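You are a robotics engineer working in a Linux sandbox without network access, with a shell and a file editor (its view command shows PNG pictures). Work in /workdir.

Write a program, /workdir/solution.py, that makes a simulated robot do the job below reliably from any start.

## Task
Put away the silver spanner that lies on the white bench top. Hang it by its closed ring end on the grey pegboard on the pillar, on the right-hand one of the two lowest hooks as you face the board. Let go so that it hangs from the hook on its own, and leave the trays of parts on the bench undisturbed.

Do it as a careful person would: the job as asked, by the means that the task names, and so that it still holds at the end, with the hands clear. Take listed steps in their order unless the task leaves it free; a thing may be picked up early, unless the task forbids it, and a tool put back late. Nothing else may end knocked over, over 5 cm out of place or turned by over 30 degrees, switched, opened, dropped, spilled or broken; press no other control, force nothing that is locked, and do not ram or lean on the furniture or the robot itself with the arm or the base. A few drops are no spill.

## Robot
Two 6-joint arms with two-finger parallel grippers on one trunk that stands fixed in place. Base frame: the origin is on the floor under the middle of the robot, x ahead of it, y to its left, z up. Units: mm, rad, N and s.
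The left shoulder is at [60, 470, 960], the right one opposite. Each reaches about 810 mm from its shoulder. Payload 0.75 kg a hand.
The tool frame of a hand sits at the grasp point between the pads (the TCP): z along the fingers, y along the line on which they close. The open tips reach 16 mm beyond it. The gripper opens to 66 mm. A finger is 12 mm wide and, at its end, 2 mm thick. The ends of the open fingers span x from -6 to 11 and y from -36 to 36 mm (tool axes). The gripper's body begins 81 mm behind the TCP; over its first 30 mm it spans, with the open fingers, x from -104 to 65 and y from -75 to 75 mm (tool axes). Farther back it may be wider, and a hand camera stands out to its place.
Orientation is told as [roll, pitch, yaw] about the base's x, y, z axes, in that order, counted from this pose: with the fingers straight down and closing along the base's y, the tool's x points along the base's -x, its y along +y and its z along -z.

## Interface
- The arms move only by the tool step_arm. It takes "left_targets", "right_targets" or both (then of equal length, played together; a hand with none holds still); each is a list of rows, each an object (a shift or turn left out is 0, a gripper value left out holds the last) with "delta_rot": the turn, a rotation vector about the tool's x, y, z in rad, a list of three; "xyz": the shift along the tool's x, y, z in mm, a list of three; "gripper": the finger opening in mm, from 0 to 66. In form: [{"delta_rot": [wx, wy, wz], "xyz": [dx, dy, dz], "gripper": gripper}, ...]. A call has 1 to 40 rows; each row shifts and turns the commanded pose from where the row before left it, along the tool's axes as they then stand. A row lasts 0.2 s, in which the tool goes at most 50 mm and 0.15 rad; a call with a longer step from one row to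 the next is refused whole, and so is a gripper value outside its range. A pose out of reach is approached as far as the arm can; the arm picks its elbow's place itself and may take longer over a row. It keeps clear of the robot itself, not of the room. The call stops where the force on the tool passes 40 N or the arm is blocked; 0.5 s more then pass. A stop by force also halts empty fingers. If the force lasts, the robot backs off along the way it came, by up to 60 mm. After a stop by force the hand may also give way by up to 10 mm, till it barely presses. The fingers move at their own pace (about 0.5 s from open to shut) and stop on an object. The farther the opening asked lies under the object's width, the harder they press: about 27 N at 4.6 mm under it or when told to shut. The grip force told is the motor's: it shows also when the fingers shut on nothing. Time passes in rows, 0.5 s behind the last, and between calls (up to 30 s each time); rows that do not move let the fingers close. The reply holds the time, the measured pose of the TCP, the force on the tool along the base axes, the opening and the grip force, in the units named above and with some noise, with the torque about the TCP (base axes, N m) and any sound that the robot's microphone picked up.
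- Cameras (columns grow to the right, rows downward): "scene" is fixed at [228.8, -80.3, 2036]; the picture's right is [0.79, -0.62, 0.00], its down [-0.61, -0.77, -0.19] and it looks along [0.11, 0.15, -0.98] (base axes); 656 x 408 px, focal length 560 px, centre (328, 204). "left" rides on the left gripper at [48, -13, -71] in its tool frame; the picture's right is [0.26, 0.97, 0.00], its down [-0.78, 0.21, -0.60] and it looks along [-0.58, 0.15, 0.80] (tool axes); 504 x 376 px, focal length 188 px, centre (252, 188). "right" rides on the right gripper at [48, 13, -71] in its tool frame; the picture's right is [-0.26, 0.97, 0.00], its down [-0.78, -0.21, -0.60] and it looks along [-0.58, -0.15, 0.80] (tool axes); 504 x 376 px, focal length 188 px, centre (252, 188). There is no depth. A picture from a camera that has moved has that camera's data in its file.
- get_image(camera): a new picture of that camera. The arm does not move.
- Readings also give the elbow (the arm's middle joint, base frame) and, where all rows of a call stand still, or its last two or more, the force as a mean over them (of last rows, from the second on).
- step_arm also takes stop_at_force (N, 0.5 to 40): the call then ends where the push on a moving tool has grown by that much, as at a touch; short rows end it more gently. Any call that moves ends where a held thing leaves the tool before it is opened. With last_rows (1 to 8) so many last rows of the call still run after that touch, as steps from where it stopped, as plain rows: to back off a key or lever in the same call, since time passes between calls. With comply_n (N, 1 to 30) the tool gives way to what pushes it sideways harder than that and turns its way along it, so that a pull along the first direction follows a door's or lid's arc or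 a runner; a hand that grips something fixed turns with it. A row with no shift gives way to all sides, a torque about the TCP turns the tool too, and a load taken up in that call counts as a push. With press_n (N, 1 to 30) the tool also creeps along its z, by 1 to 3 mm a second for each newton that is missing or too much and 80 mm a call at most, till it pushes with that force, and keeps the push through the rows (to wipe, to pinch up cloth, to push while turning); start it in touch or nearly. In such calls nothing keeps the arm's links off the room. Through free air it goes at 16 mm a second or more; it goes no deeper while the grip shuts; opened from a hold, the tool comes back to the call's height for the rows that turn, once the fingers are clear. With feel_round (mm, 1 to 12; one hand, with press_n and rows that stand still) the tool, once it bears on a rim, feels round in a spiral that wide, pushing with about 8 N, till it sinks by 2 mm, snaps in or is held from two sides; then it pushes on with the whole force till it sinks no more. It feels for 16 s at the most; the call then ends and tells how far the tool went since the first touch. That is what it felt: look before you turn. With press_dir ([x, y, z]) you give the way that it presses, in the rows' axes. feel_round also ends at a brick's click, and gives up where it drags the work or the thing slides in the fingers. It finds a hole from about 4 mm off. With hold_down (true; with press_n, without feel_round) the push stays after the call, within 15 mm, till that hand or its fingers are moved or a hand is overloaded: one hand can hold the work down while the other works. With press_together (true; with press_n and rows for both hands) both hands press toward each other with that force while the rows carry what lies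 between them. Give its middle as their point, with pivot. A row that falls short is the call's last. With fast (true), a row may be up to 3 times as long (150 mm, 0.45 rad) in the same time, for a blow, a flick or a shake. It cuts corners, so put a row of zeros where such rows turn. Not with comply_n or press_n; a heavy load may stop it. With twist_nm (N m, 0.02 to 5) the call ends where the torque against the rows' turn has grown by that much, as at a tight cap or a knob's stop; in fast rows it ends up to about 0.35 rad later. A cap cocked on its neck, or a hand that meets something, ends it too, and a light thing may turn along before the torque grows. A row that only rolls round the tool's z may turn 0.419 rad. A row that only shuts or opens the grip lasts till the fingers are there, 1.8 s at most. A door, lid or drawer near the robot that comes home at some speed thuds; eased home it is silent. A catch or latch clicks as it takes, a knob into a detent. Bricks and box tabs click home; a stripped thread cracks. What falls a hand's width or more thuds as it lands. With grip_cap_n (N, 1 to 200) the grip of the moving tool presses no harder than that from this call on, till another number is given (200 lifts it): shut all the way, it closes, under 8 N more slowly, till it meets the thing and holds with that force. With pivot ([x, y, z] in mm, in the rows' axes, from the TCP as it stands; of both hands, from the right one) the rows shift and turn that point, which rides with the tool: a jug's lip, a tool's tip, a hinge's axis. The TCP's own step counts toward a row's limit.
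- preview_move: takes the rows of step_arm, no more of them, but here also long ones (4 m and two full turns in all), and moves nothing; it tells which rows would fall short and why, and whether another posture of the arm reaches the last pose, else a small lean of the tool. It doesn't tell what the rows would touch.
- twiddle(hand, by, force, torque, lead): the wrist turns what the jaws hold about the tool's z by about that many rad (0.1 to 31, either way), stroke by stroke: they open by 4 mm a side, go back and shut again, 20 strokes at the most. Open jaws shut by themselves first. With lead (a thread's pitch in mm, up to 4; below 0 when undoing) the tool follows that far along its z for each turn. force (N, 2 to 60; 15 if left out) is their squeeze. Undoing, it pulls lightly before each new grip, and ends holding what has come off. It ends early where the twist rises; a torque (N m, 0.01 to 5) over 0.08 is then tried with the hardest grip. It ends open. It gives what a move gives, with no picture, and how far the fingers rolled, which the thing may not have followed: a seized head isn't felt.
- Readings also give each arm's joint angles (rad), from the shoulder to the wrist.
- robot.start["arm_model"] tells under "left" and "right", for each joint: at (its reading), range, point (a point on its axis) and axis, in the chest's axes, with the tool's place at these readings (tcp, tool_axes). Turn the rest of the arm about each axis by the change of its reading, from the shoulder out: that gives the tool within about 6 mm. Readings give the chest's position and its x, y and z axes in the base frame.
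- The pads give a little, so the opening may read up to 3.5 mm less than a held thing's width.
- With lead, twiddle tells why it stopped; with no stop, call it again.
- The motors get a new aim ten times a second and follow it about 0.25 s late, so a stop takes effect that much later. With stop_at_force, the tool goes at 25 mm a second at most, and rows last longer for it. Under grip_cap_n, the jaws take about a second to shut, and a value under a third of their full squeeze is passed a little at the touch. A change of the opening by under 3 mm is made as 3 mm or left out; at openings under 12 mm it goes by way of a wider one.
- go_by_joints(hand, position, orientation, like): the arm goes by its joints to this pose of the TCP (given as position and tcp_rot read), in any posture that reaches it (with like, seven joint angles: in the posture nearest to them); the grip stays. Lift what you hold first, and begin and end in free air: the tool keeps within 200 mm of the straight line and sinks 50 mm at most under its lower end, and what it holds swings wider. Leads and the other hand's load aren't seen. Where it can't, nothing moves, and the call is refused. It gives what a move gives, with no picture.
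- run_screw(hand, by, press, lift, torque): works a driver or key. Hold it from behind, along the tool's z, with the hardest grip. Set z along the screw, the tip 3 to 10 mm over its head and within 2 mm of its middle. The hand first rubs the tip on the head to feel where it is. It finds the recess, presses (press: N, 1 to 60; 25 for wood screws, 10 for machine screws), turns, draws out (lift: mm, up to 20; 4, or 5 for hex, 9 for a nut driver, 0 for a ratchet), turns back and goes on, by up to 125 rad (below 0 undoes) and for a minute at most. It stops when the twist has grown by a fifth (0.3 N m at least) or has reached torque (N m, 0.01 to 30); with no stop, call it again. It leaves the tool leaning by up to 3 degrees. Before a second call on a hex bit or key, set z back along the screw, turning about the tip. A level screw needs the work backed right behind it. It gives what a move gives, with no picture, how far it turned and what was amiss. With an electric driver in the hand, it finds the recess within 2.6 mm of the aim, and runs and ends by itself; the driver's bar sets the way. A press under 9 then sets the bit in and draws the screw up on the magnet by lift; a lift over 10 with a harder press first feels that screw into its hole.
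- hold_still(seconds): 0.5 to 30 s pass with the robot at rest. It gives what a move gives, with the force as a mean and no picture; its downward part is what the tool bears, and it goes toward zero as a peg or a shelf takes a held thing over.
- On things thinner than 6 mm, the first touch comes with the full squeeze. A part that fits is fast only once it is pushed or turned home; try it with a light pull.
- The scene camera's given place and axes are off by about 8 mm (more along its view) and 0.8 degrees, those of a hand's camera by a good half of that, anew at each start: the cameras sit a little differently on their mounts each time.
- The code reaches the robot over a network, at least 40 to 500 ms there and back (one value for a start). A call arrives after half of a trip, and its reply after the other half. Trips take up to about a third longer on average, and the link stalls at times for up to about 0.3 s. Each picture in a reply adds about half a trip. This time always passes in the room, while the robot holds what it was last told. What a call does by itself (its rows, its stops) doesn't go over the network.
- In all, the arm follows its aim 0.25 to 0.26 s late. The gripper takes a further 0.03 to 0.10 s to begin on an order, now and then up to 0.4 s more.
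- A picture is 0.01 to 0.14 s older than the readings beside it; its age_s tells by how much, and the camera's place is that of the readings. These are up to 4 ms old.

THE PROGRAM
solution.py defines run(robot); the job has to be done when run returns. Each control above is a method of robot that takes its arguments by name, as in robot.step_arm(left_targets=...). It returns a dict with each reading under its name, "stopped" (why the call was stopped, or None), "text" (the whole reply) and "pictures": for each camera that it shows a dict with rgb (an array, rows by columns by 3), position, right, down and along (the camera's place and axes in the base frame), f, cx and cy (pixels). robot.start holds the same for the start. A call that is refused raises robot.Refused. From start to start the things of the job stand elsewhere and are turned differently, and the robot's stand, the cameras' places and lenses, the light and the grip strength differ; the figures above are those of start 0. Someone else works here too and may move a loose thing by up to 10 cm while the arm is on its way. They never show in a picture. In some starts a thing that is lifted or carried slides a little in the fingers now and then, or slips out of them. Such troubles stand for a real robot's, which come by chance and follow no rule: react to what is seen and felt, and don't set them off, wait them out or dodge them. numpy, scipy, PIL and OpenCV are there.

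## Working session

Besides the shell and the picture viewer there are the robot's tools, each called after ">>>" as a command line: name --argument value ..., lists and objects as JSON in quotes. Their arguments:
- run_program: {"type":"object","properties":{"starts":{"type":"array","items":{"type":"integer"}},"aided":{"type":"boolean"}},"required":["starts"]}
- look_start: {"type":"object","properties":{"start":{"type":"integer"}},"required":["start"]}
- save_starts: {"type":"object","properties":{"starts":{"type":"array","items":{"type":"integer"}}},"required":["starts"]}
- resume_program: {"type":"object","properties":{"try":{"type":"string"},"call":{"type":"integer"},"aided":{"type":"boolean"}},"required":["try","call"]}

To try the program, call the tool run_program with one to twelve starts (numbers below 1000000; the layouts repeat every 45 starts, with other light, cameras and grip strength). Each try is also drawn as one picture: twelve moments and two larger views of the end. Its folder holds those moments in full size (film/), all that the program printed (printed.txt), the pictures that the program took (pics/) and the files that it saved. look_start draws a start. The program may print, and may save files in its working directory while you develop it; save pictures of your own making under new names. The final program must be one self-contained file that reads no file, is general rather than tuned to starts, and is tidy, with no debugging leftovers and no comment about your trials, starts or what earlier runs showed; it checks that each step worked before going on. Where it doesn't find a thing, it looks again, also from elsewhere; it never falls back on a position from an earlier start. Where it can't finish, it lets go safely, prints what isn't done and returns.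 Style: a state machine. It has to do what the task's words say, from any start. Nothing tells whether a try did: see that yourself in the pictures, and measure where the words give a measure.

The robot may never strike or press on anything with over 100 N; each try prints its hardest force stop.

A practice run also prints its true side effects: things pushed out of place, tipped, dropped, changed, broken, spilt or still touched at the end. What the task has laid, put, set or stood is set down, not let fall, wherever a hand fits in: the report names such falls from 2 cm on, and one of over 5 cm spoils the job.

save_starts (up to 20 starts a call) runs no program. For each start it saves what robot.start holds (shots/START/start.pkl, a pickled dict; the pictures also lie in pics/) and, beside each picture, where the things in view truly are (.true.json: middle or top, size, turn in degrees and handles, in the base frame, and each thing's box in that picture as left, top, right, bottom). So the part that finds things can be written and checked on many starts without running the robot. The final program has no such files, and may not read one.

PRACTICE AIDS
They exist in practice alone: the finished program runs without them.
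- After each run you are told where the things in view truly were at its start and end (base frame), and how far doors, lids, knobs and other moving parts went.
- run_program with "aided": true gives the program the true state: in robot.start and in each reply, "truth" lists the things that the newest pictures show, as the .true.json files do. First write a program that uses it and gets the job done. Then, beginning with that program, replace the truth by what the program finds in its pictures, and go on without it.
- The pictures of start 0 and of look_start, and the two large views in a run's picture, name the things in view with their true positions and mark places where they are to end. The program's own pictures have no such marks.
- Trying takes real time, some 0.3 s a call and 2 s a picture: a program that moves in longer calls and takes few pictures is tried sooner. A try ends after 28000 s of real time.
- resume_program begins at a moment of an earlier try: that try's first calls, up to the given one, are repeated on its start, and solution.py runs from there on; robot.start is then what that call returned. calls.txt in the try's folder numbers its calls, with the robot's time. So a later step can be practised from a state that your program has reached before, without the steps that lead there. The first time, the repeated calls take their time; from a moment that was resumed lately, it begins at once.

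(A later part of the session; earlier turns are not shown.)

```bash
cd /workdir && ls && wc -l src/*.py && cat src/p6_job.py
```

```text
bak
dev
pics
runs
shots
solution.py
src
start0
tools_a.py
tools_b.py
tools_c.py
v
   93 src/p0_head.py
  105 src/p1_vision.py
  147 src/p2_spanner.py
  123 src/p3_board.py
  223 src/p4_arm.py
  159 src/p5_room.py
  526 src/p6_job.py
 1376 total
# ---------------------------------------------------------------- the job

# On a flat top the fingertips get only a shallow hold of the shaft. So the right hand slides the spanner till its
# open end sticks out over the bench's edge, and takes it there, deep between the pads.
BALANCE = 7 * X
STAGING, INSET = 45, 17    # how far inside the edge the balance is put: first to turn it, then for good
TIPS = Pose([4.5, 0, 16.5])

# The left hand takes it from the other face, nearer the ring.
LEFT_GRASP = Pose([-33, 0, 0], frame(Z, -X) @ turn(Y * 22 * DEG))
EMPTY_WIDTH, WIDEST_HOLD = 3.0, 17.0

# The ring's way on to the hook: its middle, and by how many degrees its bore points down.
UP_TIP, ALONG_ROD = unit(HOOK[3] - HOOK[2]), unit(HOOK[1] - HOOK[2])
THREADING = [(HOOK[3] + 42 * UP_TIP - 20 * X, 50), (HOOK[3] + 36 * UP_TIP, 54), (HOOK[3] + 23 * UP_TIP, 54),
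             (HOOK[3] + 11 * UP_TIP, 54), (HOOK[3] + 3 * UP_TIP, 54), (HOOK[3] - 4 * UP_TIP, 54),
             (HOOK[3] - 11 * UP_TIP, 48), (HOOK[2] + 4 * UP_TIP, 38), (HOOK[2] + UP_TIP + 1.5 * ALONG_ROD, 27),
             (HOOK[2] + 6 * ALONG_ROD, 17), (HOOK[2] + 16 * ALONG_ROD, 8), (HOOK[2] + 33 * ALONG_ROD, 2)]
OVER_TIP, ON_WIRE = 3, 6    # the last stage before the ring meets the wire, and the first at which it would stay
SEAT = THREADING[-1][0] - 3.4 * Z
PATIENCE = 6    # troubles in any one state


def upright(ring, pitch, slant):
    """The spanner's pose with its ring uppermost and its bore toward the board, pitched down.

    A slant swings the hand that holds it round to the left.
    """
    R = turn(-Z * slant * DEG) @ turn(Y * pitch * DEG) @ turn(X * slant * pitch / 35 * DEG) @ frame(X, -Z)
    return Pose(ring, R) @ Pose(-RING)


def tips_on(point, heading, lean, roll=0):
    """The tool's pose with its fingertips on a point, the camera's side leaning toward a heading."""
    R = frame(-Z, heading) @ turn(-Y * lean * DEG) @ turn(X * roll * DEG)
    return Pose(point + 4.5 * np.sin(lean * DEG) * Z, R) @ TIPS.inverse()


class Job:
    """A state machine: each state does one step, checks it, and returns the next state."""

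    def __init__(self, robot):
        self.left, self.right = Arm(robot, "left"), Arm(robot, "right")
        self.room = Room([self.left, self.right])
        self.hook = None     # the pose of the hook's root, as the left hand last saw it
        self.lying = None    # the spanner's pose, as it was last seen lying
        self.inset = None    # how far inside the bench's edge its balance then was
        self.stage = None    # how far the left hand has come along THREADING
        self.slant = 0       # by how many degrees it comes from the left
        self.moves, self.troubles, self.hung = Counter(), Counter(), False

    def run(self):
        state = self.find_board
        while state and self.troubles["recover"] + self.troubles["give_up"] <= PATIENCE:
            try:
                state = state()
            except Trouble as trouble:
                print(f"Trouble in {state.__name__}: {trouble}.")
                self.troubles[state.__name__] += 1
                state = self.recover
        print("The spanner hangs on the hook." if self.hung else "Not done: the spanner is not seen to hang on the hook.")

    # ---- states

    def find_board(self):
        """The right hand finds the board, and is calibrated by it."""
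        self.left.settle()
        self.right.settle()
        for eye in ([50, -90, 1230], [20, -130, 1330], [60, -30, 1150]):
            if self.view_board(self.right, np.array(eye), np.array([420, 130, 1200]), 0):
                break
        else:
            raise Trouble("the pegboard is not to be seen")
        for eye, roll in (([-270, -110, 200], -25), ([-230, -130, 120], 25)):
            self.view_board(self.right, self.room.corner + eye, self.room.corner + [0, 75, 190], roll)
        return self.find_hook

    def find_hook(self):
        """The left hand looks at the board from several sides, till the hook is plain to see."""
        self.park(self.right)
        room, seen = self.room, 0
        for eye, roll in (([-270, 250, 200], 0), ([-240, 180, 140], -25), ([-230, 130, 290], 20),
                          ([-200, 200, 240], 0), ([-190, 20, 190], 0), ([-200, 120, 130], 20)):
            seen += self.view_board(self.left, room.corner + eye, room.corner + [0, 75, 190], roll)
            if seen >= 3:
                root = find_hook([s.view for s in room.sightings], np.vstack([s.holes for s in room.sightings]))
                if root is not None:
                    self.hook = Pose(room.corner + root)
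                    return self.find_spanner
        raise Trouble("the hook is not to be seen")

    def find_spanner(self):
        """The right hand takes a close look at whatever may be the spanner."""
        self.park(self.left)
        self.right.grip(66)
        for guess in self.sightings_of_spanner():
            view = self.overlook(guess.p, 235, guess.R[:, 0])
            fits = find_lying(view, guess.p, 120, 1.25, 2) if view else []
            if fits and fits[0].score > 0.36:
                self.lying = fits[0].pose
                if self.on_trunk():
                    return self.pick_up
                self.inset = self.see_inset(view)
                sticks_out = self.inset < INSET + 8 and self.lying.R[0, 0] < -np.cos(25 * DEG)
                return self.pick_up if sticks_out else self.slide_to_edge
        self.lying = None
        raise Trouble("the spanner is not to be seen")

    def slide_to_edge(self):
        """Pinch the spanner, slide it toward the bench's edge, and turn its open end outward."""
        arm = self.right
        cost, pinch, above = self.plan_touch(arm, self.pinches())
        if cost > 7 and self.moves["pull"] < 3 and self.pulling_room() > 25:
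            return self.pull_closer
        if cost > 30 or self.moves["slide"] > 12:
            raise Trouble("the spanner cannot be brought to the bench's edge")
        self.moves["slide"] += 1
        self.take(pinch, above, self.touch_down)
        balance = self.lying @ (BALANCE - HALF_HEIGHT * Z)
        place = balance - (self.inset - INSET) * X
        if self.inset > STAGING + 20 or self.lying.R[0, 0] > -np.cos(40 * DEG):
            place += (STAGING - INSET) * X
            place[1] = np.clip(place[1], self.room.corner[1] - 480, self.room.corner[1] - 240)
        angle = np.arctan2(self.lying.R[1, 0], -self.lying.R[0, 0])
        arm.follow(self.plan_slide(place - balance, angle), learn=False)
        self.lying = Pose(place + HALF_HEIGHT * Z, frame(Z, -X))
        arm.ease_off()
        arm.grip(48)
        arm.move(arm.pose.shifted(35 * Z), speed=10, learn=False)
        return self.find_spanner

    def pull_closer(self):
        """Rake a spanner that lies far off and crosswise toward the robot, with both fingertips."""
        arm, heading = self.right, self.pulling_way()
        beyond = self.lying @ (-HALF_HEIGHT * Z) - 32 * heading
        cost, begin, above = self.plan_touch(arm, [(tips_on(beyond, heading, lean), (lean / 40) ** 2)
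                                                   for lean in range(15, 53, 3)])
        if cost > 30:
            raise Trouble("the spanner lies out of reach")
        way = min(self.pulling_room(), 120)
        self.room.travel(arm, above)
        arm.move(begin.shifted(25 * Z), speed=10, within=3)
        self.touch_down(arm, begin, 17)
        self.moves["pull"] += 1
        arm.ease_off()
        arm.move(arm.pose.shifted((way + 12) * heading - 3 * Z), speed=8, learn=False)
        arm.move(arm.pose.shifted(25 * Z - 8 * heading), speed=8, learn=False)
        self.lying = self.lying.shifted(way * heading)
        return self.find_spanner

    def pick_up(self):
        arm = self.right
        cost, grasp, above = self.plan_touch(arm, self.pinches() if self.on_trunk() else self.deep_grasps())
        if cost > 30:
            raise Trouble("the spanner lies out of reach")
        self.take(grasp, above, self.touch_down if self.on_trunk() else self.lower)
        held = arm.pose.inverse() @ self.lying
        along = (held.inverse() @ TIPS.p) * X
        between_pads = frame(held.R[:, 2] * [1, 0, 1], held.R[:, 0] * [1, 0, 1])
        arm.load = Pose((held @ along) * [1, 0, 1], between_pads) @ Pose(-along)
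        arm.move(arm.pose.shifted(30 * Z), speed=8)
        arm.move(self.raised(arm, arm.pose, 70), speed=20)
        self.check_hold(arm)
        return self.hand_over

    def hand_over(self):
        """The left hand takes the spanner, steering by its camera; then the right lets go."""
        left, right = self.left, self.right
        offered, waiting = self.plan_meeting()
        left.grip(48)
        self.room.travel(left, waiting)
        self.room.travel(right, offered)
        for back, span in ((45, 30), (0, 12)):
            left.move(self.see_held(right, span) @ LEFT_GRASP @ Pose(-back * Z), speed=12, within=4)
        for _ in range(3):
            grasp = self.see_held(right, 10) @ LEFT_GRASP
            if norm(grasp.p - left.pose.p) < 3.5:
                break
            left.move(grasp, speed=8)
        self.shut(left)
        left.load, right.load = left.pose.inverse() @ right.pose @ right.load, None
        right.grip(40)
        self.draw_back(right, 80)
        self.check_hold(left)
        return self.go_to_hook

    def go_to_hook(self):
        self.park(self.right)
        self.see_held(self.left, 15)
        self.slant, begin = self.plan_threading()
        self.room.travel(self.left, begin)
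        self.stage = 0
        return self.thread

    def thread(self):
        """Lead the ring over the hook's tip and along its rod, checking each stage by the camera.

        An aim is bettered by coming the same way again, since the joints have play.
        """
        self.see_ring()
        self.lead_ring(1)
        self.lead_ring(2)
        for _ in range(6):
            if norm(np.cross(self.lead_ring(OVER_TIP), UP_TIP)) < 2:
                break
            self.left.move(self.tool_for(*THREADING[OVER_TIP - 1]), speed=7)
        else:
            raise Trouble("the ring does not come in line with the hook's tip")
        for stage in range(OVER_TIP + 1, len(THREADING)):
            miss = self.lead_ring(stage)
            if norm(miss) > 8 or stage <= ON_WIRE and miss @ UP_TIP > 5.5:
                raise Trouble("the ring has caught on the hook")
        return self.lower_on_rod

    def lower_on_rod(self):
        self.left.move(self.tool_for(SEAT - 5 * Z, THREADING[-1][1]), speed=4, learn=False)
        if off_wire(self.see_ring()) > 6.5:
            raise Trouble("the rod does not bear the ring")
        return self.let_go

    def let_go(self):
        arm = self.left
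        arm.ease_off()
        arm.grip(22)
        arm.load = None
        arm.grip(60)
        return self.check_hanging

    def check_hanging(self):
        """Take the hand away and see that the spanner hangs on the rod by its ring."""
        arm = self.left
        self.stage, released = None, arm.pose
        for away in ([0, 0, -50], [0, 0, -85], [10, -35, -85], [10, 35, -85]):
            arm.move(released @ Pose(away), speed=15)
            view = arm.look()
            self.see_board(view)
            fit = find_held(view, self.hook @ upright(SEAT, 0, self.slant), 25)
            hanging = self.hook.inverse() @ fit.pose
            if fit.score > 0.35 and off_wire(hanging @ RING) < BORE_RADIUS + 2 and hanging.R[2, 0] < -0.9:
                self.hung = True
                arm.move(released @ Pose(-100 * Z))
                return None
        raise Trouble("the spanner is not on the hook")

    def recover(self):
        """Get the hands free after a trouble, and go on from where the spanner is."""
        left, right = self.left, self.right
        for arm in (left, right):
            if arm.load:
                arm.grip(0)
            if arm.width < EMPTY_WIDTH:
                arm.load = None
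            if not arm.load and arm.width < 45:
                arm.grip(48)
        if self.stage is not None and (self.stage > ON_WIRE or not left.load):
            return self.let_go
        while self.stage is not None:
            left.move(self.tool_for(*THREADING[self.stage]), speed=8, learn=False)
            self.stage = self.stage - 1 if self.stage else None
        if norm(left.pose.p - right.pose.p) < 120:
            self.draw_back(right if left.load else left, 80)
        if self.room.clearance(right, right.q, other_arm=False) < 25 and right.pose.R[2, 2] < -0.5:
            right.move(self.raised(right, right.pose, 40), speed=12)
        if self.hung or max(self.troubles.values()) > PATIENCE:
            return self.give_up
        if self.hook is None:
            return self.find_board
        return self.go_to_hook if left.load else self.hand_over if right.load else self.find_spanner

    def give_up(self):
        """Lay the spanner down, if a hand still holds it: the right on the bench, the left on the trunk."""
        for arm in (self.left, self.right):
            if arm.load:
                x, y, _ = self.room.corner
                place = [x + 130, y - 380, BENCH_TOP + 8] if arm is self.right else [60, 170, TRUNK_TOP + 16]
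                face = -np.sign(arm.load.R[2, 2]) * Z
                _, pose, above = self.plan_touch(arm, [
                    (Pose(place, frame(face, turn(Z * heading * DEG) @ X)) @ arm.load.inverse(), 0)
                    for heading in range(0, 360, 20)])
                if pose is None:
                    raise Trouble("there is no place to lay the spanner down")
                self.room.travel(arm, above)
                self.touch_down(arm, pose, 17)
                arm.ease_off()
                arm.load = None
                arm.grip(48)
                arm.move(self.raised(arm, arm.pose, 70))
        return None

    # ---- looking

    def view_board(self, arm, eye, target, roll):
        rolled = Pose([0, 0, 0], turn(Z * roll * DEG))
        self.room.go_to_best(arm, [(arm.looking(eye + aside * Y, target, Z, 14) @ rolled, (aside / 40) ** 2)
                                   for aside in range(-80, 81, 40)])
        return self.room.sight_board(arm)

    def overlook(self, target, distance, along=None):
        """A view down on a point, with a direction running between the fingers; None if there is no way to it."""
        arm, choices = self.right, []
        inward = unit((arm.shoulder - target) * [1, 1, 0])
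        for tilt, swing in itertools.product(np.arange(0, 60, 5), (-30, 0, 30)):
            side = turn(Z * swing * DEG) @ inward
            eye = target + distance * (np.cos(tilt * DEG) * Z + np.sin(tilt * DEG) * side)
            choices += [(arm.looking(eye, target, up, 14 if along is None else 21), (tilt / 25) ** 2 + (swing / 30) ** 2)
                        for up in ([side] if along is None else [along, -along])]
        if self.room.best_posture(arm, choices) is None:
            return None
        self.room.go_to_best(arm, choices)
        return arm.look()

    def sightings_of_spanner(self):
        """Poses where the spanner may lie: where it last lay, then what shows on the bench and on the trunk."""
        if self.lying:
            yield self.lying
        x, y, _ = self.room.corner
        bench, trunk = BENCH_TOP + HALF_HEIGHT, TRUNK_TOP + HALF_HEIGHT
        for place in np.array([[x + 150, y - 260, bench], [x + 150, y - 450, bench], [x + 230, y - 180, bench],
                               [60, -50, trunk], [x + 230, y - 620, bench], [60, -230, trunk]]):
            view = self.overlook(place, 380)
            if view:
                yield from (fit.pose for fit in find_lying(view, place, 300, 2.0, 4) if fit.score > 0.27)

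    def on_trunk(self):
        return self.lying.p[2] > (BENCH_TOP + TRUNK_TOP) / 2

    def see_inset(self, view):
        """How far inside the bench's edge the spanner's balance lies; if it is far, the room's plan will do."""
        balance = self.lying @ (BALANCE - HALF_HEIGHT * Z)
        by_plan = self.room.corner[0] + BENCH_EDGE
        if balance[0] - by_plan > STAGING + 45:
            return balance[0] - by_plan
        edge = find_edge(view, np.r_[by_plan, balance[1:]])
        if edge is None:
            raise Trouble("the bench's edge is not to be seen")
        return balance[0] - edge

    def see_lying(self):
        fit = follow_lying(self.right.look(), self.lying)
        if fit.score < 0.38:
            raise Trouble("the spanner is no longer where it lay")
        self.lying = fit.pose

    def see_held(self, holder, span, view=None):
        """The pose of the spanner that a hand holds, by the left hand's camera."""
        self.check_hold(holder)
        view, guess, pivot = view or self.left.look(), holder.pose @ holder.load, None
        if holder is self.left:
            pivot = guess @ (holder.load.inverse().p * X)
        fit = find_held(view, guess, span, pivot)
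        if fit.score < 0.5:
            fit = max(fit, find_held(view, guess, span + 20, pivot), key=lambda fit: fit.score)
        if min(fit.score, fit.ring) < 0.33:
            raise Trouble(f"the spanner is not to be seen in the {holder.hand} hand")
        holder.load = holder.pose.inverse() @ fit.pose
        return fit.pose

    def see_board(self, view):
        """Correct the hook's pose by the board's holes in a view of the left hand; tells whether they showed."""
        fit = find_holes(view, 20)
        if fit is None:
            return False
        board = view.camera @ fit[0].inverse()
        hook = board @ Pose(np.round((board.inverse() @ self.hook.p) / PITCH) * [0, PITCH, PITCH])
        if norm(hook.gap(self.hook, 100)) > 18:
            return False
        self.hook = hook
        return True

    def see_ring(self):
        """Where the ring of the spanner in the left hand is, from the hook's root."""
        view = self.left.look()
        if not self.see_board(view) and self.stage <= OVER_TIP:
            raise Trouble("the board's holes do not show")
        return self.hook.inverse() @ self.see_held(self.left, 10, view) @ RING

    # ---- planning

    def pinches(self):
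        """Poses with the right fingertips astride the lying spanner's balance, each with its drawback."""
        spot = self.lying @ (BALANCE - HALF_HEIGHT * Z)
        return [(tips_on(spot, turn(Z * skew * DEG) @ self.lying.R[:, 0] * end, lean, roll),
                 (skew / 12) ** 2 + (lean / 20) ** 2 + (roll / 4) ** 2)
                for end in (1, -1) for skew in range(-20, 21, 5) for lean in range(0, 46, 5) for roll in (-4, -2, 0, 2, 4)]

    def deep_grasps(self):
        """Poses with the right pads on the shaft, just clear of the bench's edge."""
        spot = self.lying @ (BALANCE + (max(self.inset, 10) + 17) / -self.lying.R[0, 0] * X)
        return [(tips_on(spot - 14 * Z, self.lying.R[:, 0] * end, 0), (1 - end) / 2) for end in (1, -1)]

    def plan_slide(self, shift, angle):
        """Joint angles that slide the right fingertips over the bench, upright at the end, and then turn them."""
        arm = self.right
        begin = arm.pose.shifted(-3 * Z) @ TIPS
        end = Pose(begin.p + shift - 4.5 * abs(begin.R[2, 0]) * Z, frame(-Z, begin.R[:, 0]))
        straight = [begin.toward(end, share) for share in arm.eased(max(norm(shift) / 8, begin.angle_to(end) / 0.04))]
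        for angle in (angle, angle - 2 * np.pi * np.sign(angle), angle / 2, 0):
            turning = [Pose(end.p, turn(Z * angle * share) @ end.R) for share in arm.eased(abs(angle) / 0.12)]
            path = arm.trace([pose @ TIPS.inverse() for pose in straight + turning], arm.q)
            if path and abs(angle) < 4.5:
                return path
        raise Trouble("the right arm cannot slide the spanner from where it lies")

    def plan_touch(self, arm, choices):
        """Of these (pose, drawback) pairs the best: its cost, its pose, and a posture above it."""
        plans = [(drawback + arm.strain(q) + self.room.cost(arm, above) + 0.1 * norm(q[3::2]) ** 2, pose, above)
                 for pose, drawback in choices for q in arm.postures(pose)
                 for above in arm.trace([self.raised(arm, pose, 60)], q) or []]
        return min(plans, key=lambda plan: plan[0], default=(np.inf, None, None))

    def pulling_way(self):
        across = self.lying.R[:, 1]
        return across * np.sign(across @ (self.right.shoulder - self.lying.p))

    def pulling_room(self):
        """How far the spanner can be pulled and still lie well within the bench's edge."""
        return (self.inset - STAGING - 30 * abs(self.lying.R[0, 0])) / max(-self.pulling_way()[0], 0.2)

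    def plan_meeting(self):
        """Postures over the trunk: the right hand's to offer the spanner, the left hand's to wait before it.

        After a trouble, another of the good pairs is taken.
        """
        left, right, cost, plans = self.left, self.right, self.room.cost, []
        for x, z, yaw, pitch, roll in itertools.product((90, 140), (1100, 1170), (-20, 0, 20), (-20, 0, 20),
                                                        range(0, 360, 30)):
            spanner = Pose([x, 0, z], frame(turn(Z * yaw * DEG) @ turn(X * pitch * DEG) @ -Y, -Z) @ turn(Z * roll * DEG))
            offers = [(cost(right, q, False) + 0.1 * norm(q - right.q) ** 2, q)
                      for q in right.postures(spanner @ right.load.inverse())]
            waits = [(cost(left, q, False) + cost(left, back, False) + 0.1 * norm(back - left.q) ** 2, back)
                     for q in left.postures(spanner @ LEFT_GRASP)
                     for back in left.trace([spanner @ LEFT_GRASP @ Pose(-90 * Z)], q) or []]
            plans += [(a + b, offered, waiting) for a, offered in offers for b, waiting in waits]
        if not plans:
            raise Trouble("the hands have no place to meet")
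        plans.sort(key=lambda plan: plan[0])
        return plans[min(4 * self.troubles["hand_over"], len(plans) - 1)][1:]

    def plan_threading(self):
        """The slant and the first posture that make the threading easiest for the left arm."""
        arm, plans = self.left, []
        for slant in range(0, 21, 4):
            poses = [self.tool_for(ring, pitch, slant) for ring, pitch in THREADING]
            for begin in arm.postures(poses[0]):
                path = arm.trace(poses, begin)
                if path:
                    cost = max(map(arm.strain, path)) + self.room.cost(arm, begin) / 4
                    plans.append((cost + (slant / 10) ** 2, slant, begin))
        if not plans:
            raise Trouble("the left arm cannot reach the hook")
        return min(plans, key=lambda plan: plan[0])[1:]

    def tool_for(self, ring, pitch, slant=None):
        """The left tool's pose that brings the ring to a place given from the hook's root."""
        return self.hook @ upright(ring, pitch, self.slant if slant is None else slant) @ self.left.load.inverse()

    @staticmethod
    def raised(arm, pose, height):
        """A pose higher up and, if it is far out, nearer to the shoulder."""
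        inward = (arm.shoulder - pose.p) * [1, 1, 0]
        return pose.shifted(height * (Z + unit(inward) * np.clip((norm(inward) - 400) / 400, 0, 0.5)))

    # ---- moving

    def take(self, pose, above, descend):
        """Bring the right fingers astride the lying spanner, steering by the camera, and shut them."""
        arm, hold = self.right, self.lying.inverse() @ pose
        arm.grip(52)
        self.room.travel(arm, above)
        self.see_lying()
        arm.move((self.lying @ hold).shifted(26 * Z), speed=10, within=3)
        self.see_lying()
        descend(arm, self.lying @ hold)
        self.see_lying()
        if norm((self.lying @ hold).p - arm.pose.p) > 12:
            raise Trouble("the fingers have not come down astride the spanner")
        self.shut(arm)

    def lead_ring(self, stage):
        """Move the ring to a stage of THREADING, and see by how much it misses that."""
        self.stage = stage
        self.left.move(self.tool_for(*THREADING[stage]), speed=7, learn=stage <= OVER_TIP)
        return self.see_ring() - THREADING[stage][0]

    @staticmethod
    def lower(arm, pose):
        arm.move(pose, speed=5, learn=False)
        if arm.pose.p[2] > pose.p[2] + 7:
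            raise Trouble("the fingers do not get past the bench's edge")

    @staticmethod
    def touch_down(arm, pose, start=8):
        """Lower the hand in small steps, from a height over a pose, till it stops following and presses lightly."""
        reached = [np.inf, np.inf]
        for height in range(start, -34, -3):
            arm.move(pose.shifted(height * Z), speed=5, learn=False)
            reached.append(arm.pose.p[2] - pose.p[2])
            if reached[-1] > max(height + 6.5, reached[-3] - 2.5):
                arm.move(arm.pose.shifted(-3 * Z), learn=False)
                return
        raise Trouble(f"the {arm.hand} hand finds no ground")

    @staticmethod
    def shut(arm):
        arm.grip(0)
        if not EMPTY_WIDTH < arm.width < WIDEST_HOLD:
            raise Trouble(f"the {arm.hand} hand shut to {arm.width:.0f} mm, not on the shaft")

    @staticmethod
    def draw_back(arm, way):
        arm.move(arm.pose @ Pose(-way * Z), speed=15)

    @staticmethod
    def check_hold(arm):
        if arm.width < EMPTY_WIDTH:
            raise Trouble(f"the {arm.hand} hand has lost the spanner")

    def park(self, arm):
        """Take a hand out of the other one's way, unless it is out of it already."""
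        if arm.pose.p[1] * arm.side > -130:
            self.room.go_to_best(arm, [(Pose([x, -260 * arm.side, 1130], frame(X - down * Z, Z)), down + abs(x - 250) / 100)
                                       for x in (50, 120, 190, 250) for down in (0.5, 1, 2)])


def run(robot):
    Job(robot).run()
```

```bash
cd /workdir && cat src/p0_head.py src/p4_arm.py src/p5_room.py
```

```text
"""Hang the spanner from the bench on the lower right hook of the pegboard.

The right hand picks the spanner up and passes it to the left hand, which holds it so that its
camera looks through the ring. The board's holes tell that camera where the hook is.
Units: mm, rad, N. Rotation matrices hold a frame's axes as columns.
"""
import contextlib
import itertools
from collections import Counter, namedtuple

import cv2
import numpy as np
from scipy import ndimage
from scipy.linalg import block_diag
from scipy.optimize import least_squares, minimize
from scipy.sparse.csgraph import dijkstra
from scipy.spatial import cKDTree
from scipy.spatial.distance import cdist
from scipy.spatial.transform import Rotation

X, Y, Z = np.eye(3)
DEG = np.pi / 180


# ---------------------------------------------------------------- geometry

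def norm(v):
    return float(np.linalg.norm(v))


def unit(v):
    return np.asarray(v, float) / norm(v)


def turn(vector):
    return cv2.Rodrigues(np.asarray(vector, float))[0]


def turn_vector(R):
    return Rotation.from_matrix(R).as_rotvec()


def frame(z, x):
    """Axes with this z, and x as near to the given one as may be."""
    z = unit(z)
    x = unit(x - z * np.dot(x, z))
    return np.column_stack([x, np.cross(z, x), z])


class Pose:
    """A place and axes; `a @ b` chains poses, `a @ points` carries points."""

    def __init__(self, p, R=np.eye(3)):
        self.p, self.R = np.array(p, float), np.array(R, float)

    def __matmul__(self, other):
        if isinstance(other, Pose):
            return Pose(self.p + self.R @ other.p, self.R @ other.R)
        return self.p + np.asarray(other, float) @ self.R.T

    def inverse(self):
        return Pose(-self.R.T @ self.p, self.R.T)

    def shifted(self, by):
        return Pose(self.p + by, self.R)

    def toward(self, other, share):
        w = turn_vector(self.R.T @ other.R)
        return Pose(self.p + share * (other.p - self.p), self.R @ turn(share * w))

    def angle_to(self, other):
        return norm(turn_vector(self.R.T @ other.R))

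    def gap(self, other, lever):
        """Shift and turn from another pose to this one, the turn as a way at the end of a lever."""
        return np.r_[self.p - other.p, lever * turn_vector(self.R @ other.R.T)]

    def nudged(self, by, lever):
        """Shifted and turned along its own axes, the turn given as a way at the end of a lever."""
        return self @ Pose(by[:3], turn(by[3:] / lever))


FINGERS_DOWN = np.diag([-1.0, 1.0, -1.0])


def from_rpy(rpy):
    return Rotation.from_euler("xyz", rpy).as_matrix() @ FINGERS_DOWN


def to_rpy(R):
    return Rotation.from_matrix(R @ FINGERS_DOWN).as_euler("xyz")


# ---------------------------------------------------------------- the arms

class Trouble(Exception):
    """A step did not work out."""


class FellShort(Trouble):
    """An arm did not follow its rows to their end."""


# Balls (x, y, z, radius) that cover a hand, in its tool frame.
HAND_BALLS = np.array([[4, 28, 5, 12], [4, -28, 5, 12], [0, 38, -40, 25], [0, -38, -40, 25], [0, 50, -95, 28],
                       [0, -50, -95, 28], [50, 0, -90, 28], [-72, 0, -110, 34], [0, 0, -140, 48], [0, 0, -200, 52]])


class Arm:
    """One arm: its kinematics, its camera, and moves that allow for the friction in its joints.

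    Joint angles are as the motors read them; the true ones differ by `offsets`. A joint comes to
    rest a little off its command, by an amount that depends on the way it last turned. Both
    amounts are learned from the readings and taken off the following commands.
    """
    MOVING = [0, 1, 3, 4, 5, 6]

    def __init__(self, robot, hand):
        self.robot, self.hand = robot, hand
        model = robot.start["arm_model"][hand]
        point, at = np.array(model["point"]), model["at"]
        self.side = np.sign(model["axis"][0][2])
        self.shoulder = point[1] + robot.start["chest position"]
        self.upper = turn(-Y * at[1]) @ turn(-Z * self.side * at[0]) @ (point[3] - point[1]) * [1, 0, 1]
        self.fore = norm(point[5] - point[3])
        self.reach = norm(model["tcp"] - point[5])
        self.low, self.high = np.array(model["range"])[self.MOVING].T
        self.offsets = np.zeros(6)
        self.lag_up = np.array([-4, 0, -10, -6, -5, -4]) / 1000
        self.lag_down = np.array([4, 40, 10, 6, 8, 4]) / 1000
        self.load = None
        self.read(robot.start)
        self.command, self.aim = self.chain(self.q)[1], self.q
        picture = robot.start["pictures"][hand]
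        self.given_mount = self.command.inverse() @ camera_of(picture)
        self.mount = true_mount(View(picture), self.given_mount)

    def chain(self, angles):
        """The elbow's place and the tool's pose."""
        R = turn(Z * self.side * angles[0]) @ turn(Y * angles[1])
        elbow = self.shoulder + R @ self.upper
        R = R @ turn(Y * angles[2])
        wrist = elbow + R[:, 2] * self.fore
        R = R @ turn(Z * self.side * angles[3]) @ turn(Y * angles[4]) @ turn(Z * self.side * angles[5])
        return elbow, Pose(wrist + R[:, 2] * self.reach, R)

    def forward(self, q):
        return self.chain(q + self.offsets)[1]

    @property
    def pose(self):
        return self.forward(self.q)

    def postures(self, pose):
        """All joint angles within the limits that give a pose."""
        w = pose.p - pose.R[:, 2] * self.reach - self.shoulder
        upper = norm(self.upper)
        bend = (w @ w - upper ** 2 - self.fore ** 2) / (2 * upper * self.fore)
        if abs(bend) >= 1:
            return []
        bend, crank = np.arccos(bend), np.arctan2(self.upper[0], self.upper[2])
        swing = np.arctan2(w[1], w[0])
        lift = (np.arctan2(norm(w[:2]), w[2]) - crank
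                - np.arctan2(self.fore * np.sin(bend), upper + self.fore * np.cos(bend)))
        W = (turn(Z * swing) @ turn(Y * (lift + bend + crank))).T @ pose.R
        found = [np.array([self.side * swing, lift, bend + crank,
                           self.side * np.arctan2(s * W[1, 2], s * W[0, 2]),
                           s * np.arccos(np.clip(W[2, 2], -1, 1)),
                           self.side * np.arctan2(s * W[2, 1], -s * W[2, 0])]) - self.offsets for s in (1, -1)]
        return [q for q in found if self.leeway(q) > 0.04]

    def leeway(self, q):
        """How far the nearest joint is from its limit."""
        return float(np.minimum(q - self.low, self.high - q).min())

    def strain(self, q):
        """How awkward a posture is: a stretched elbow, a straight wrist, a joint near its limit."""
        return (np.maximum(0, [(1.15 - q[2]) / 0.1, (0.4 - abs(q[4])) / 0.15, (0.4 - self.leeway(q)) / 0.15]) ** 2).sum()

    def balls(self, q):
        """Middles and radii of balls that cover the arm, from the upper arm to the hand and what that holds."""
        elbow, tool = self.chain(q + self.offsets)
        wrist = tool.p - tool.R[:, 2] * self.reach
        middles = [(self.shoulder + elbow) / 2, *np.linspace(elbow, wrist, 5)[:4], *(tool @ HAND_BALLS[:, :3])]
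        radii = [45, 55, 45, 40, 45, *HAND_BALLS[:, 3]]
        if self.load:
            middles += list(tool @ self.load @ np.outer([-76, -40, 40, 74], X))
            radii += [15] * 4
        return np.array(middles), np.array(radii)

    def own_clearance(self, q, middles, radii):
        """How far the hand keeps from the arm's base and upper arm, and the wrist from above the shoulder."""
        own = np.array([self.shoulder - 50 * Z, self.shoulder, (self.shoulder + middles[0]) / 2, middles[0]])
        gaps = cdist(middles[5:], own) - radii[5:, None] - [85, 65, 45, 45]
        ahead = (turn(Y * q[1]) @ self.upper)[0] + self.fore * np.sin(q[1] + q[2])
        return min(gaps.min(), ahead - 45)

    def angles_at(self, pose, near):
        """The joint angles behind a pose reading, which is steadier than their own readings."""
        return least_squares(lambda q: np.r_[self.chain(q)[1].gap(pose, 200), 10 * (q - near)], near).x

    def read(self, reply):
        hand = self.hand
        pose = Pose(reply[hand + "_position"], from_rpy(reply[hand + "_tcp_rot"]))
        self.q = self.angles_at(pose, np.array(reply[hand + "_joint angles"])[self.MOVING])
        self.width = reply[hand + "_gripper_width"]
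        self.force = np.array(reply[hand + "_ft_force"])

    def look(self):
        picture = self.robot.get_image(camera=self.hand)["pictures"][self.hand]
        self.q = self.angles_at(camera_of(picture) @ self.given_mount.inverse(), self.q)
        return View(picture, self.pose @ self.mount)

    def looking(self, eye, target, up, dip):
        """The tool's pose with its camera at `eye` and the target some degrees under the line of the fingers."""
        R = frame(target - eye, up) @ turn(Y * dip * DEG)
        return Pose(eye - R @ self.mount.p, R)

    def settle(self):
        """Make the present pose the commanded one, from which the next rows count."""
        self.command, self.aim = self.chain(self.q)[1], self.q
        with contextlib.suppress(self.robot.Refused):
            self.read(self.robot.go_by_joints(hand=self.hand, position=self.command.p.tolist(),
                                              orientation=to_rpy(self.command.R).tolist(),
                                              like=np.insert(self.q, 2, 0).tolist()))

    def send(self, rows):
        for first in range(0, len(rows), 40):
            try:
                reply = self.robot.step_arm(**{self.hand + "_targets": rows[first:first + 40]})
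            except self.robot.Refused as why:
                self.settle()
                raise Trouble(f"a move of the {self.hand} arm was refused: {why}")
            self.read(reply)
            if reply["stopped"]:
                self.settle()
                raise Trouble(f"the {self.hand} arm was {reply['stopped']}")
            if f"{self.hand} hand out of reach" in reply["text"]:
                break
        else:
            if norm(self.chain(self.q)[1].gap(self.command, 300)) < 65:
                return
        self.settle()
        raise FellShort(f"the {self.hand} arm fell short of its aim")

    def follow(self, path, learn=True):
        """Run through a list of joint angles, one to a row."""
        rows, last, lag = [], self.q, np.clip(self.q - self.aim, self.lag_up, self.lag_down)
        way = np.zeros(6)
        for q, ahead in zip(path, path[1:] + path[-1:]):
            moves = np.abs(ahead - last) > 0.0015
            way = np.where(moves, np.sign(ahead - last), way)
            lag = np.where(moves, np.where(way > 0, self.lag_up, self.lag_down), lag)
            last = np.where(moves, q, last)
            self.aim = np.clip(q - lag, self.low + 0.01, self.high - 0.01)
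            goal, begin = self.chain(self.aim)[1], self.command
            parts = int(max(norm(goal.p - begin.p) / 48, begin.angle_to(goal) / 0.145)) + 1
            for part in range(1, parts + 1):
                reached = begin.toward(goal, part / parts)
                step = self.command.inverse() @ reached
                rows.append({"xyz": step.p.tolist(), "delta_rot": turn_vector(step.R).tolist()})
                self.command = reached
        before = self.q
        self.send(rows + [{}])
        if learn and np.abs(self.q - path[-1]).max() < 0.1:
            miss = np.clip(self.q - path[-1], -0.03, 0.03) * (way != 0)
            moved = np.abs(self.q - before) > 0.02
            self.lag_up += miss * np.where(way > 0, 1, 0.3 * moved)
            self.lag_down += miss * np.where(way < 0, 1, 0.3 * moved)
            self.lag_up = np.minimum(self.lag_up, self.lag_down)

    @staticmethod
    def eased(rows):
        """Shares of the way for a move that begins and ends gently."""
        rows = int(np.ceil(rows * 1.5)) + 1
        return (1 - np.cos(np.pi * np.arange(1, rows + 1) / rows)) / 2

    def swing(self, goal, speed=38):
        """Go to these joint angles, turning all joints together; the speed is in mm a row."""
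        way = [self.forward(q) for q in np.linspace(self.q, goal, 9)]
        length = sum(max(norm(b.p - a.p), 300 * a.angle_to(b)) for a, b in zip(way, way[1:]))
        length = max(length, 200 * np.abs(goal - self.q).max())
        self.follow([self.q + (goal - self.q) * share for share in self.eased(length / speed)])
        if np.abs(self.q - goal).max() > 0.15:
            raise FellShort(f"the {self.hand} arm came to another posture")

    def trace(self, poses, q):
        """Joint angles through a list of poses without a jump from q on, or None."""
        path = [q]
        for pose in poses:
            near = [q for q in self.postures(pose) if np.abs(q - path[-1]).max() < 0.7]
            if not near:
                return None
            path += near
        return path[1:]

    def move(self, goal, speed=25, within=None, learn=True):
        """Go straight to a pose; with `within`, correct until the reading is that near to it."""
        for _ in range(4):
            here = self.pose
            length = max(norm(goal.p - here.p), 300 * here.angle_to(goal))
            path = self.trace([here.toward(goal, share) for share in self.eased(length / speed)], self.q)
            if path is None:
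                raise Trouble(f"the {self.hand} arm cannot go straight to {goal.p.round()}")
            self.follow(path, learn)
            if within is None or norm(goal.p - self.pose.p) < within:
                break

    def ease_off(self):
        """Stop pressing on what the hand touches."""
        self.follow([self.q], learn=False)

    def grip(self, width):
        self.send([{"gripper": float(width)}, {}, {}])


# ---------------------------------------------------------------- the room

FAR = 3000.0
BENCH_TOP, TRUNK_TOP = 800.0, 890.0
BENCH_EDGE = 22.0    # about how far the bench begins behind the board's face


def find_edge(view, point):
    """The x at which the white top ends toward the robot, within 40 mm of a point as high; None if it is not plain."""
    offsets = np.arange(-40, 40, 0.5)
    points = point + offsets[:, None, None] * X + np.arange(-70, 71, 4)[:, None] * Y
    grey = np.median(view.brightness(points), axis=1)
    step = np.argmax(grey[6:] - grey[:-6]) + 3
    plain = view.shows(points[step]).mean() > 0.6 and np.median(grey[step:]) > 1.5 * np.median(grey[:step])
    return point[0] + offsets[step] if plain else None


class Room:
    """Where the board is, how the arms are calibrated by it, and what they must keep clear of."""

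    def __init__(self, arms):
        self.arms = arms
        self.sightings = []
        self.corner = None
        self.boxes = self.furniture()

    def furniture(self):
        """Boxes (lowest and highest corner) round the trunk, the mast, the bench and the pillar."""
        boxes = [[[-240, -FAR, 0], [180, FAR, TRUNK_TOP]], [[-175, -45, 0], [-85, 45, FAR]],
                 [[0, -FAR, 0], [FAR, FAR, BENCH_TOP]]]
        if self.corner is None:
            return np.array(boxes + [[[190, -120, 0], [FAR, 380, FAR]]])
        beside_board = [[[-3, -40, -FAR], [FAR, 365, FAR]],     # pillar
                        [[-100, 60, 195], [0, 270, FAR]],       # hooks
                        [[-70, 55, 40], [0, 95, FAR]],          # where the spanner is to hang
                        [[130, -105, 160], [FAR, 0, 320]],      # switches
                        [[275, -FAR, -FAR], [FAR, 0, -180]]]    # trays
        return np.vstack([boxes, np.add(beside_board, self.corner)])

    def clearance(self, arm, q, other_arm=True):
        middles, radii = arm.balls(q)
        outside = np.maximum(self.boxes[:, 0] - middles[:, None], middles[:, None] - self.boxes[:, 1])
        depth = np.minimum(outside.max(axis=2), 0)
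        gaps = [(np.linalg.norm(np.maximum(outside, 0), axis=2) + depth).min(axis=1) - radii]
        for other in self.arms:
            if other_arm and other is not arm:
                others, sizes = other.balls(other.q)
                gaps.append((np.linalg.norm(middles[:, None] - others, axis=2) - sizes).min(axis=1) - radii)
        return min(float(np.min(gaps)), arm.own_clearance(q, middles, radii))

    def route(self, arm, goal):
        """Postures to pass on a way that does not come near anything, by growing a tree from either end."""
        ends = [(q, self.clearance(arm, q) - 4) for q in (arm.q, goal)]
        random, weights = np.random.default_rng(0), np.array([3, 3, 2, 1, 1, 0.6])

        def advance(begin, end):
            """The last posture on a direct swing up to which it is free."""
            way = np.linspace(begin, end, int(np.abs(end - begin).max() / 0.05) + 3)
            for last, q in zip(way, way[1:]):
                if self.clearance(arm, q) < min(22, *(gap + 40 * norm(q - root) for root, gap in ends)):
                    return last
            return end

        def free(begin, end):
            return advance(begin, end) is end

        def grow(tree, toward):
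            """Add a branch to a tree, which is a list of ways from its root."""
            way = min(tree, key=lambda way: norm((way[-1] - toward) * weights))
            q = advance(way[-1], toward)
            if q is toward or norm(q - way[-1]) > 0.15:
                tree.append(way + [q if q is toward else q + 0.2 * (way[-1] - q)])
            return tree[-1]

        if free(arm.q, goal):
            return [goal]
        trees, ways = [[[arm.q]], [[goal]]], []
        for count, spread in enumerate(np.linspace(0.25, 1.0, 3000)):
            via = arm.q + (goal - arm.q) * np.clip(random.uniform(-0.3, 1.3), 0, 1) + spread * random.normal(size=6)
            if arm.leeway(via) > 0.15 and via[2] > 1.1:
                first = grow(trees[count % 2], via)
                second = grow(trees[1 - count % 2], first[-1])
                if second[-1] is first[-1]:
                    ways.append((first + second[-2::-1])[::1 - 2 * (count % 2)])
            if len(ways) == 5:
                break
        if not ways:
            raise Trouble(f"there is no free way for the {arm.hand} arm")
        way = min(ways, key=lambda way: np.linalg.norm(np.diff(way, axis=0) * weights, axis=1).sum())
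        short = [arm.q]
        while way:
            reached = next((i for i in range(len(way) - 1, 0, -1) if free(short[-1], way[i])), 0)
            short, way = short + [way[reached]], way[reached + 1:]
        return short[1:]

    def travel(self, arm, goal):
        for _ in range(4):
            with contextlib.suppress(FellShort):
                for q in self.route(arm, goal):
                    arm.swing(q, speed=25 if arm.load else 38)
                return
        raise Trouble(f"the {arm.hand} arm does not get to its posture")

    def cost(self, arm, q, other_arm=True):
        """How awkward a posture is, and how near it comes to anything."""
        return arm.strain(q) + (max(0, 45 - self.clearance(arm, q, other_arm)) / 8) ** 2

    def best_posture(self, arm, choices):
        """The posture for the best of these (pose, drawback) pairs, or None."""
        found = [(drawback + self.cost(arm, q) + 0.3 * norm(q - arm.q), q) for pose, drawback in choices
                 for q in arm.postures(pose) if self.clearance(arm, q) > 10]
        return min(found, key=lambda pair: pair[0])[1] if found else None

    def go_to_best(self, arm, choices):
        goal = self.best_posture(arm, choices)
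        if goal is None:
            raise Trouble(f"the {arm.hand} arm cannot get to {choices[0][0].p.round()}")
        self.travel(arm, goal)

    def sight_board(self, arm):
        """Look at the board and improve the calibration by it; tells whether it was seen."""
        view = arm.look()
        fit = find_holes(view, 40)
        if fit is None:
            return False
        holes = on_plain_ground(view, *fit)
        shift = np.zeros(3)
        if self.corner is not None:
            shift = np.round((view.camera.p - fit[0].p - self.corner) / PITCH) * [0, PITCH, PITCH]
        view.camera = fit[0].shifted(shift)
        self.sightings.append(Sighting(arm, arm.q, view, holes + shift))
        own = [sighting for sighting in self.sightings if sighting.arm is arm]
        lowest = hole_range(np.vstack([sighting.holes for sighting in own]))[0]
        for sighting in own:
            sighting.view.camera = sighting.view.camera.shifted(-lowest)
            sighting.holes[:] -= lowest
        self.calibrate()
        return True

    def calibrate(self):
        """Fit the board's place and both arms' joint offsets to all sightings."""
        usual = np.tile([0.7, 0.7, 0.7, 3.0, 1.5, 3.0], 2) * DEG

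        def misses(x):
            offsets = dict(zip(self.arms, (x[3:] * usual).reshape(2, 6)))
            gaps = [(arm.chain(q + offsets[arm])[1] @ arm.mount).gap(view.camera.shifted(x[:3]), 180) / 1.5
                    for arm, q, view, _ in self.sightings]
            return np.r_[np.ravel(gaps), x[3:]]

        x = least_squares(misses, np.zeros(15)).x
        self.corner = x[:3]
        for arm, offsets in zip(self.arms, (x[3:] * usual).reshape(2, 6)):
            arm.offsets = offsets
        self.boxes = self.furniture()


Sighting = namedtuple("Sighting", "arm q view holes")
```

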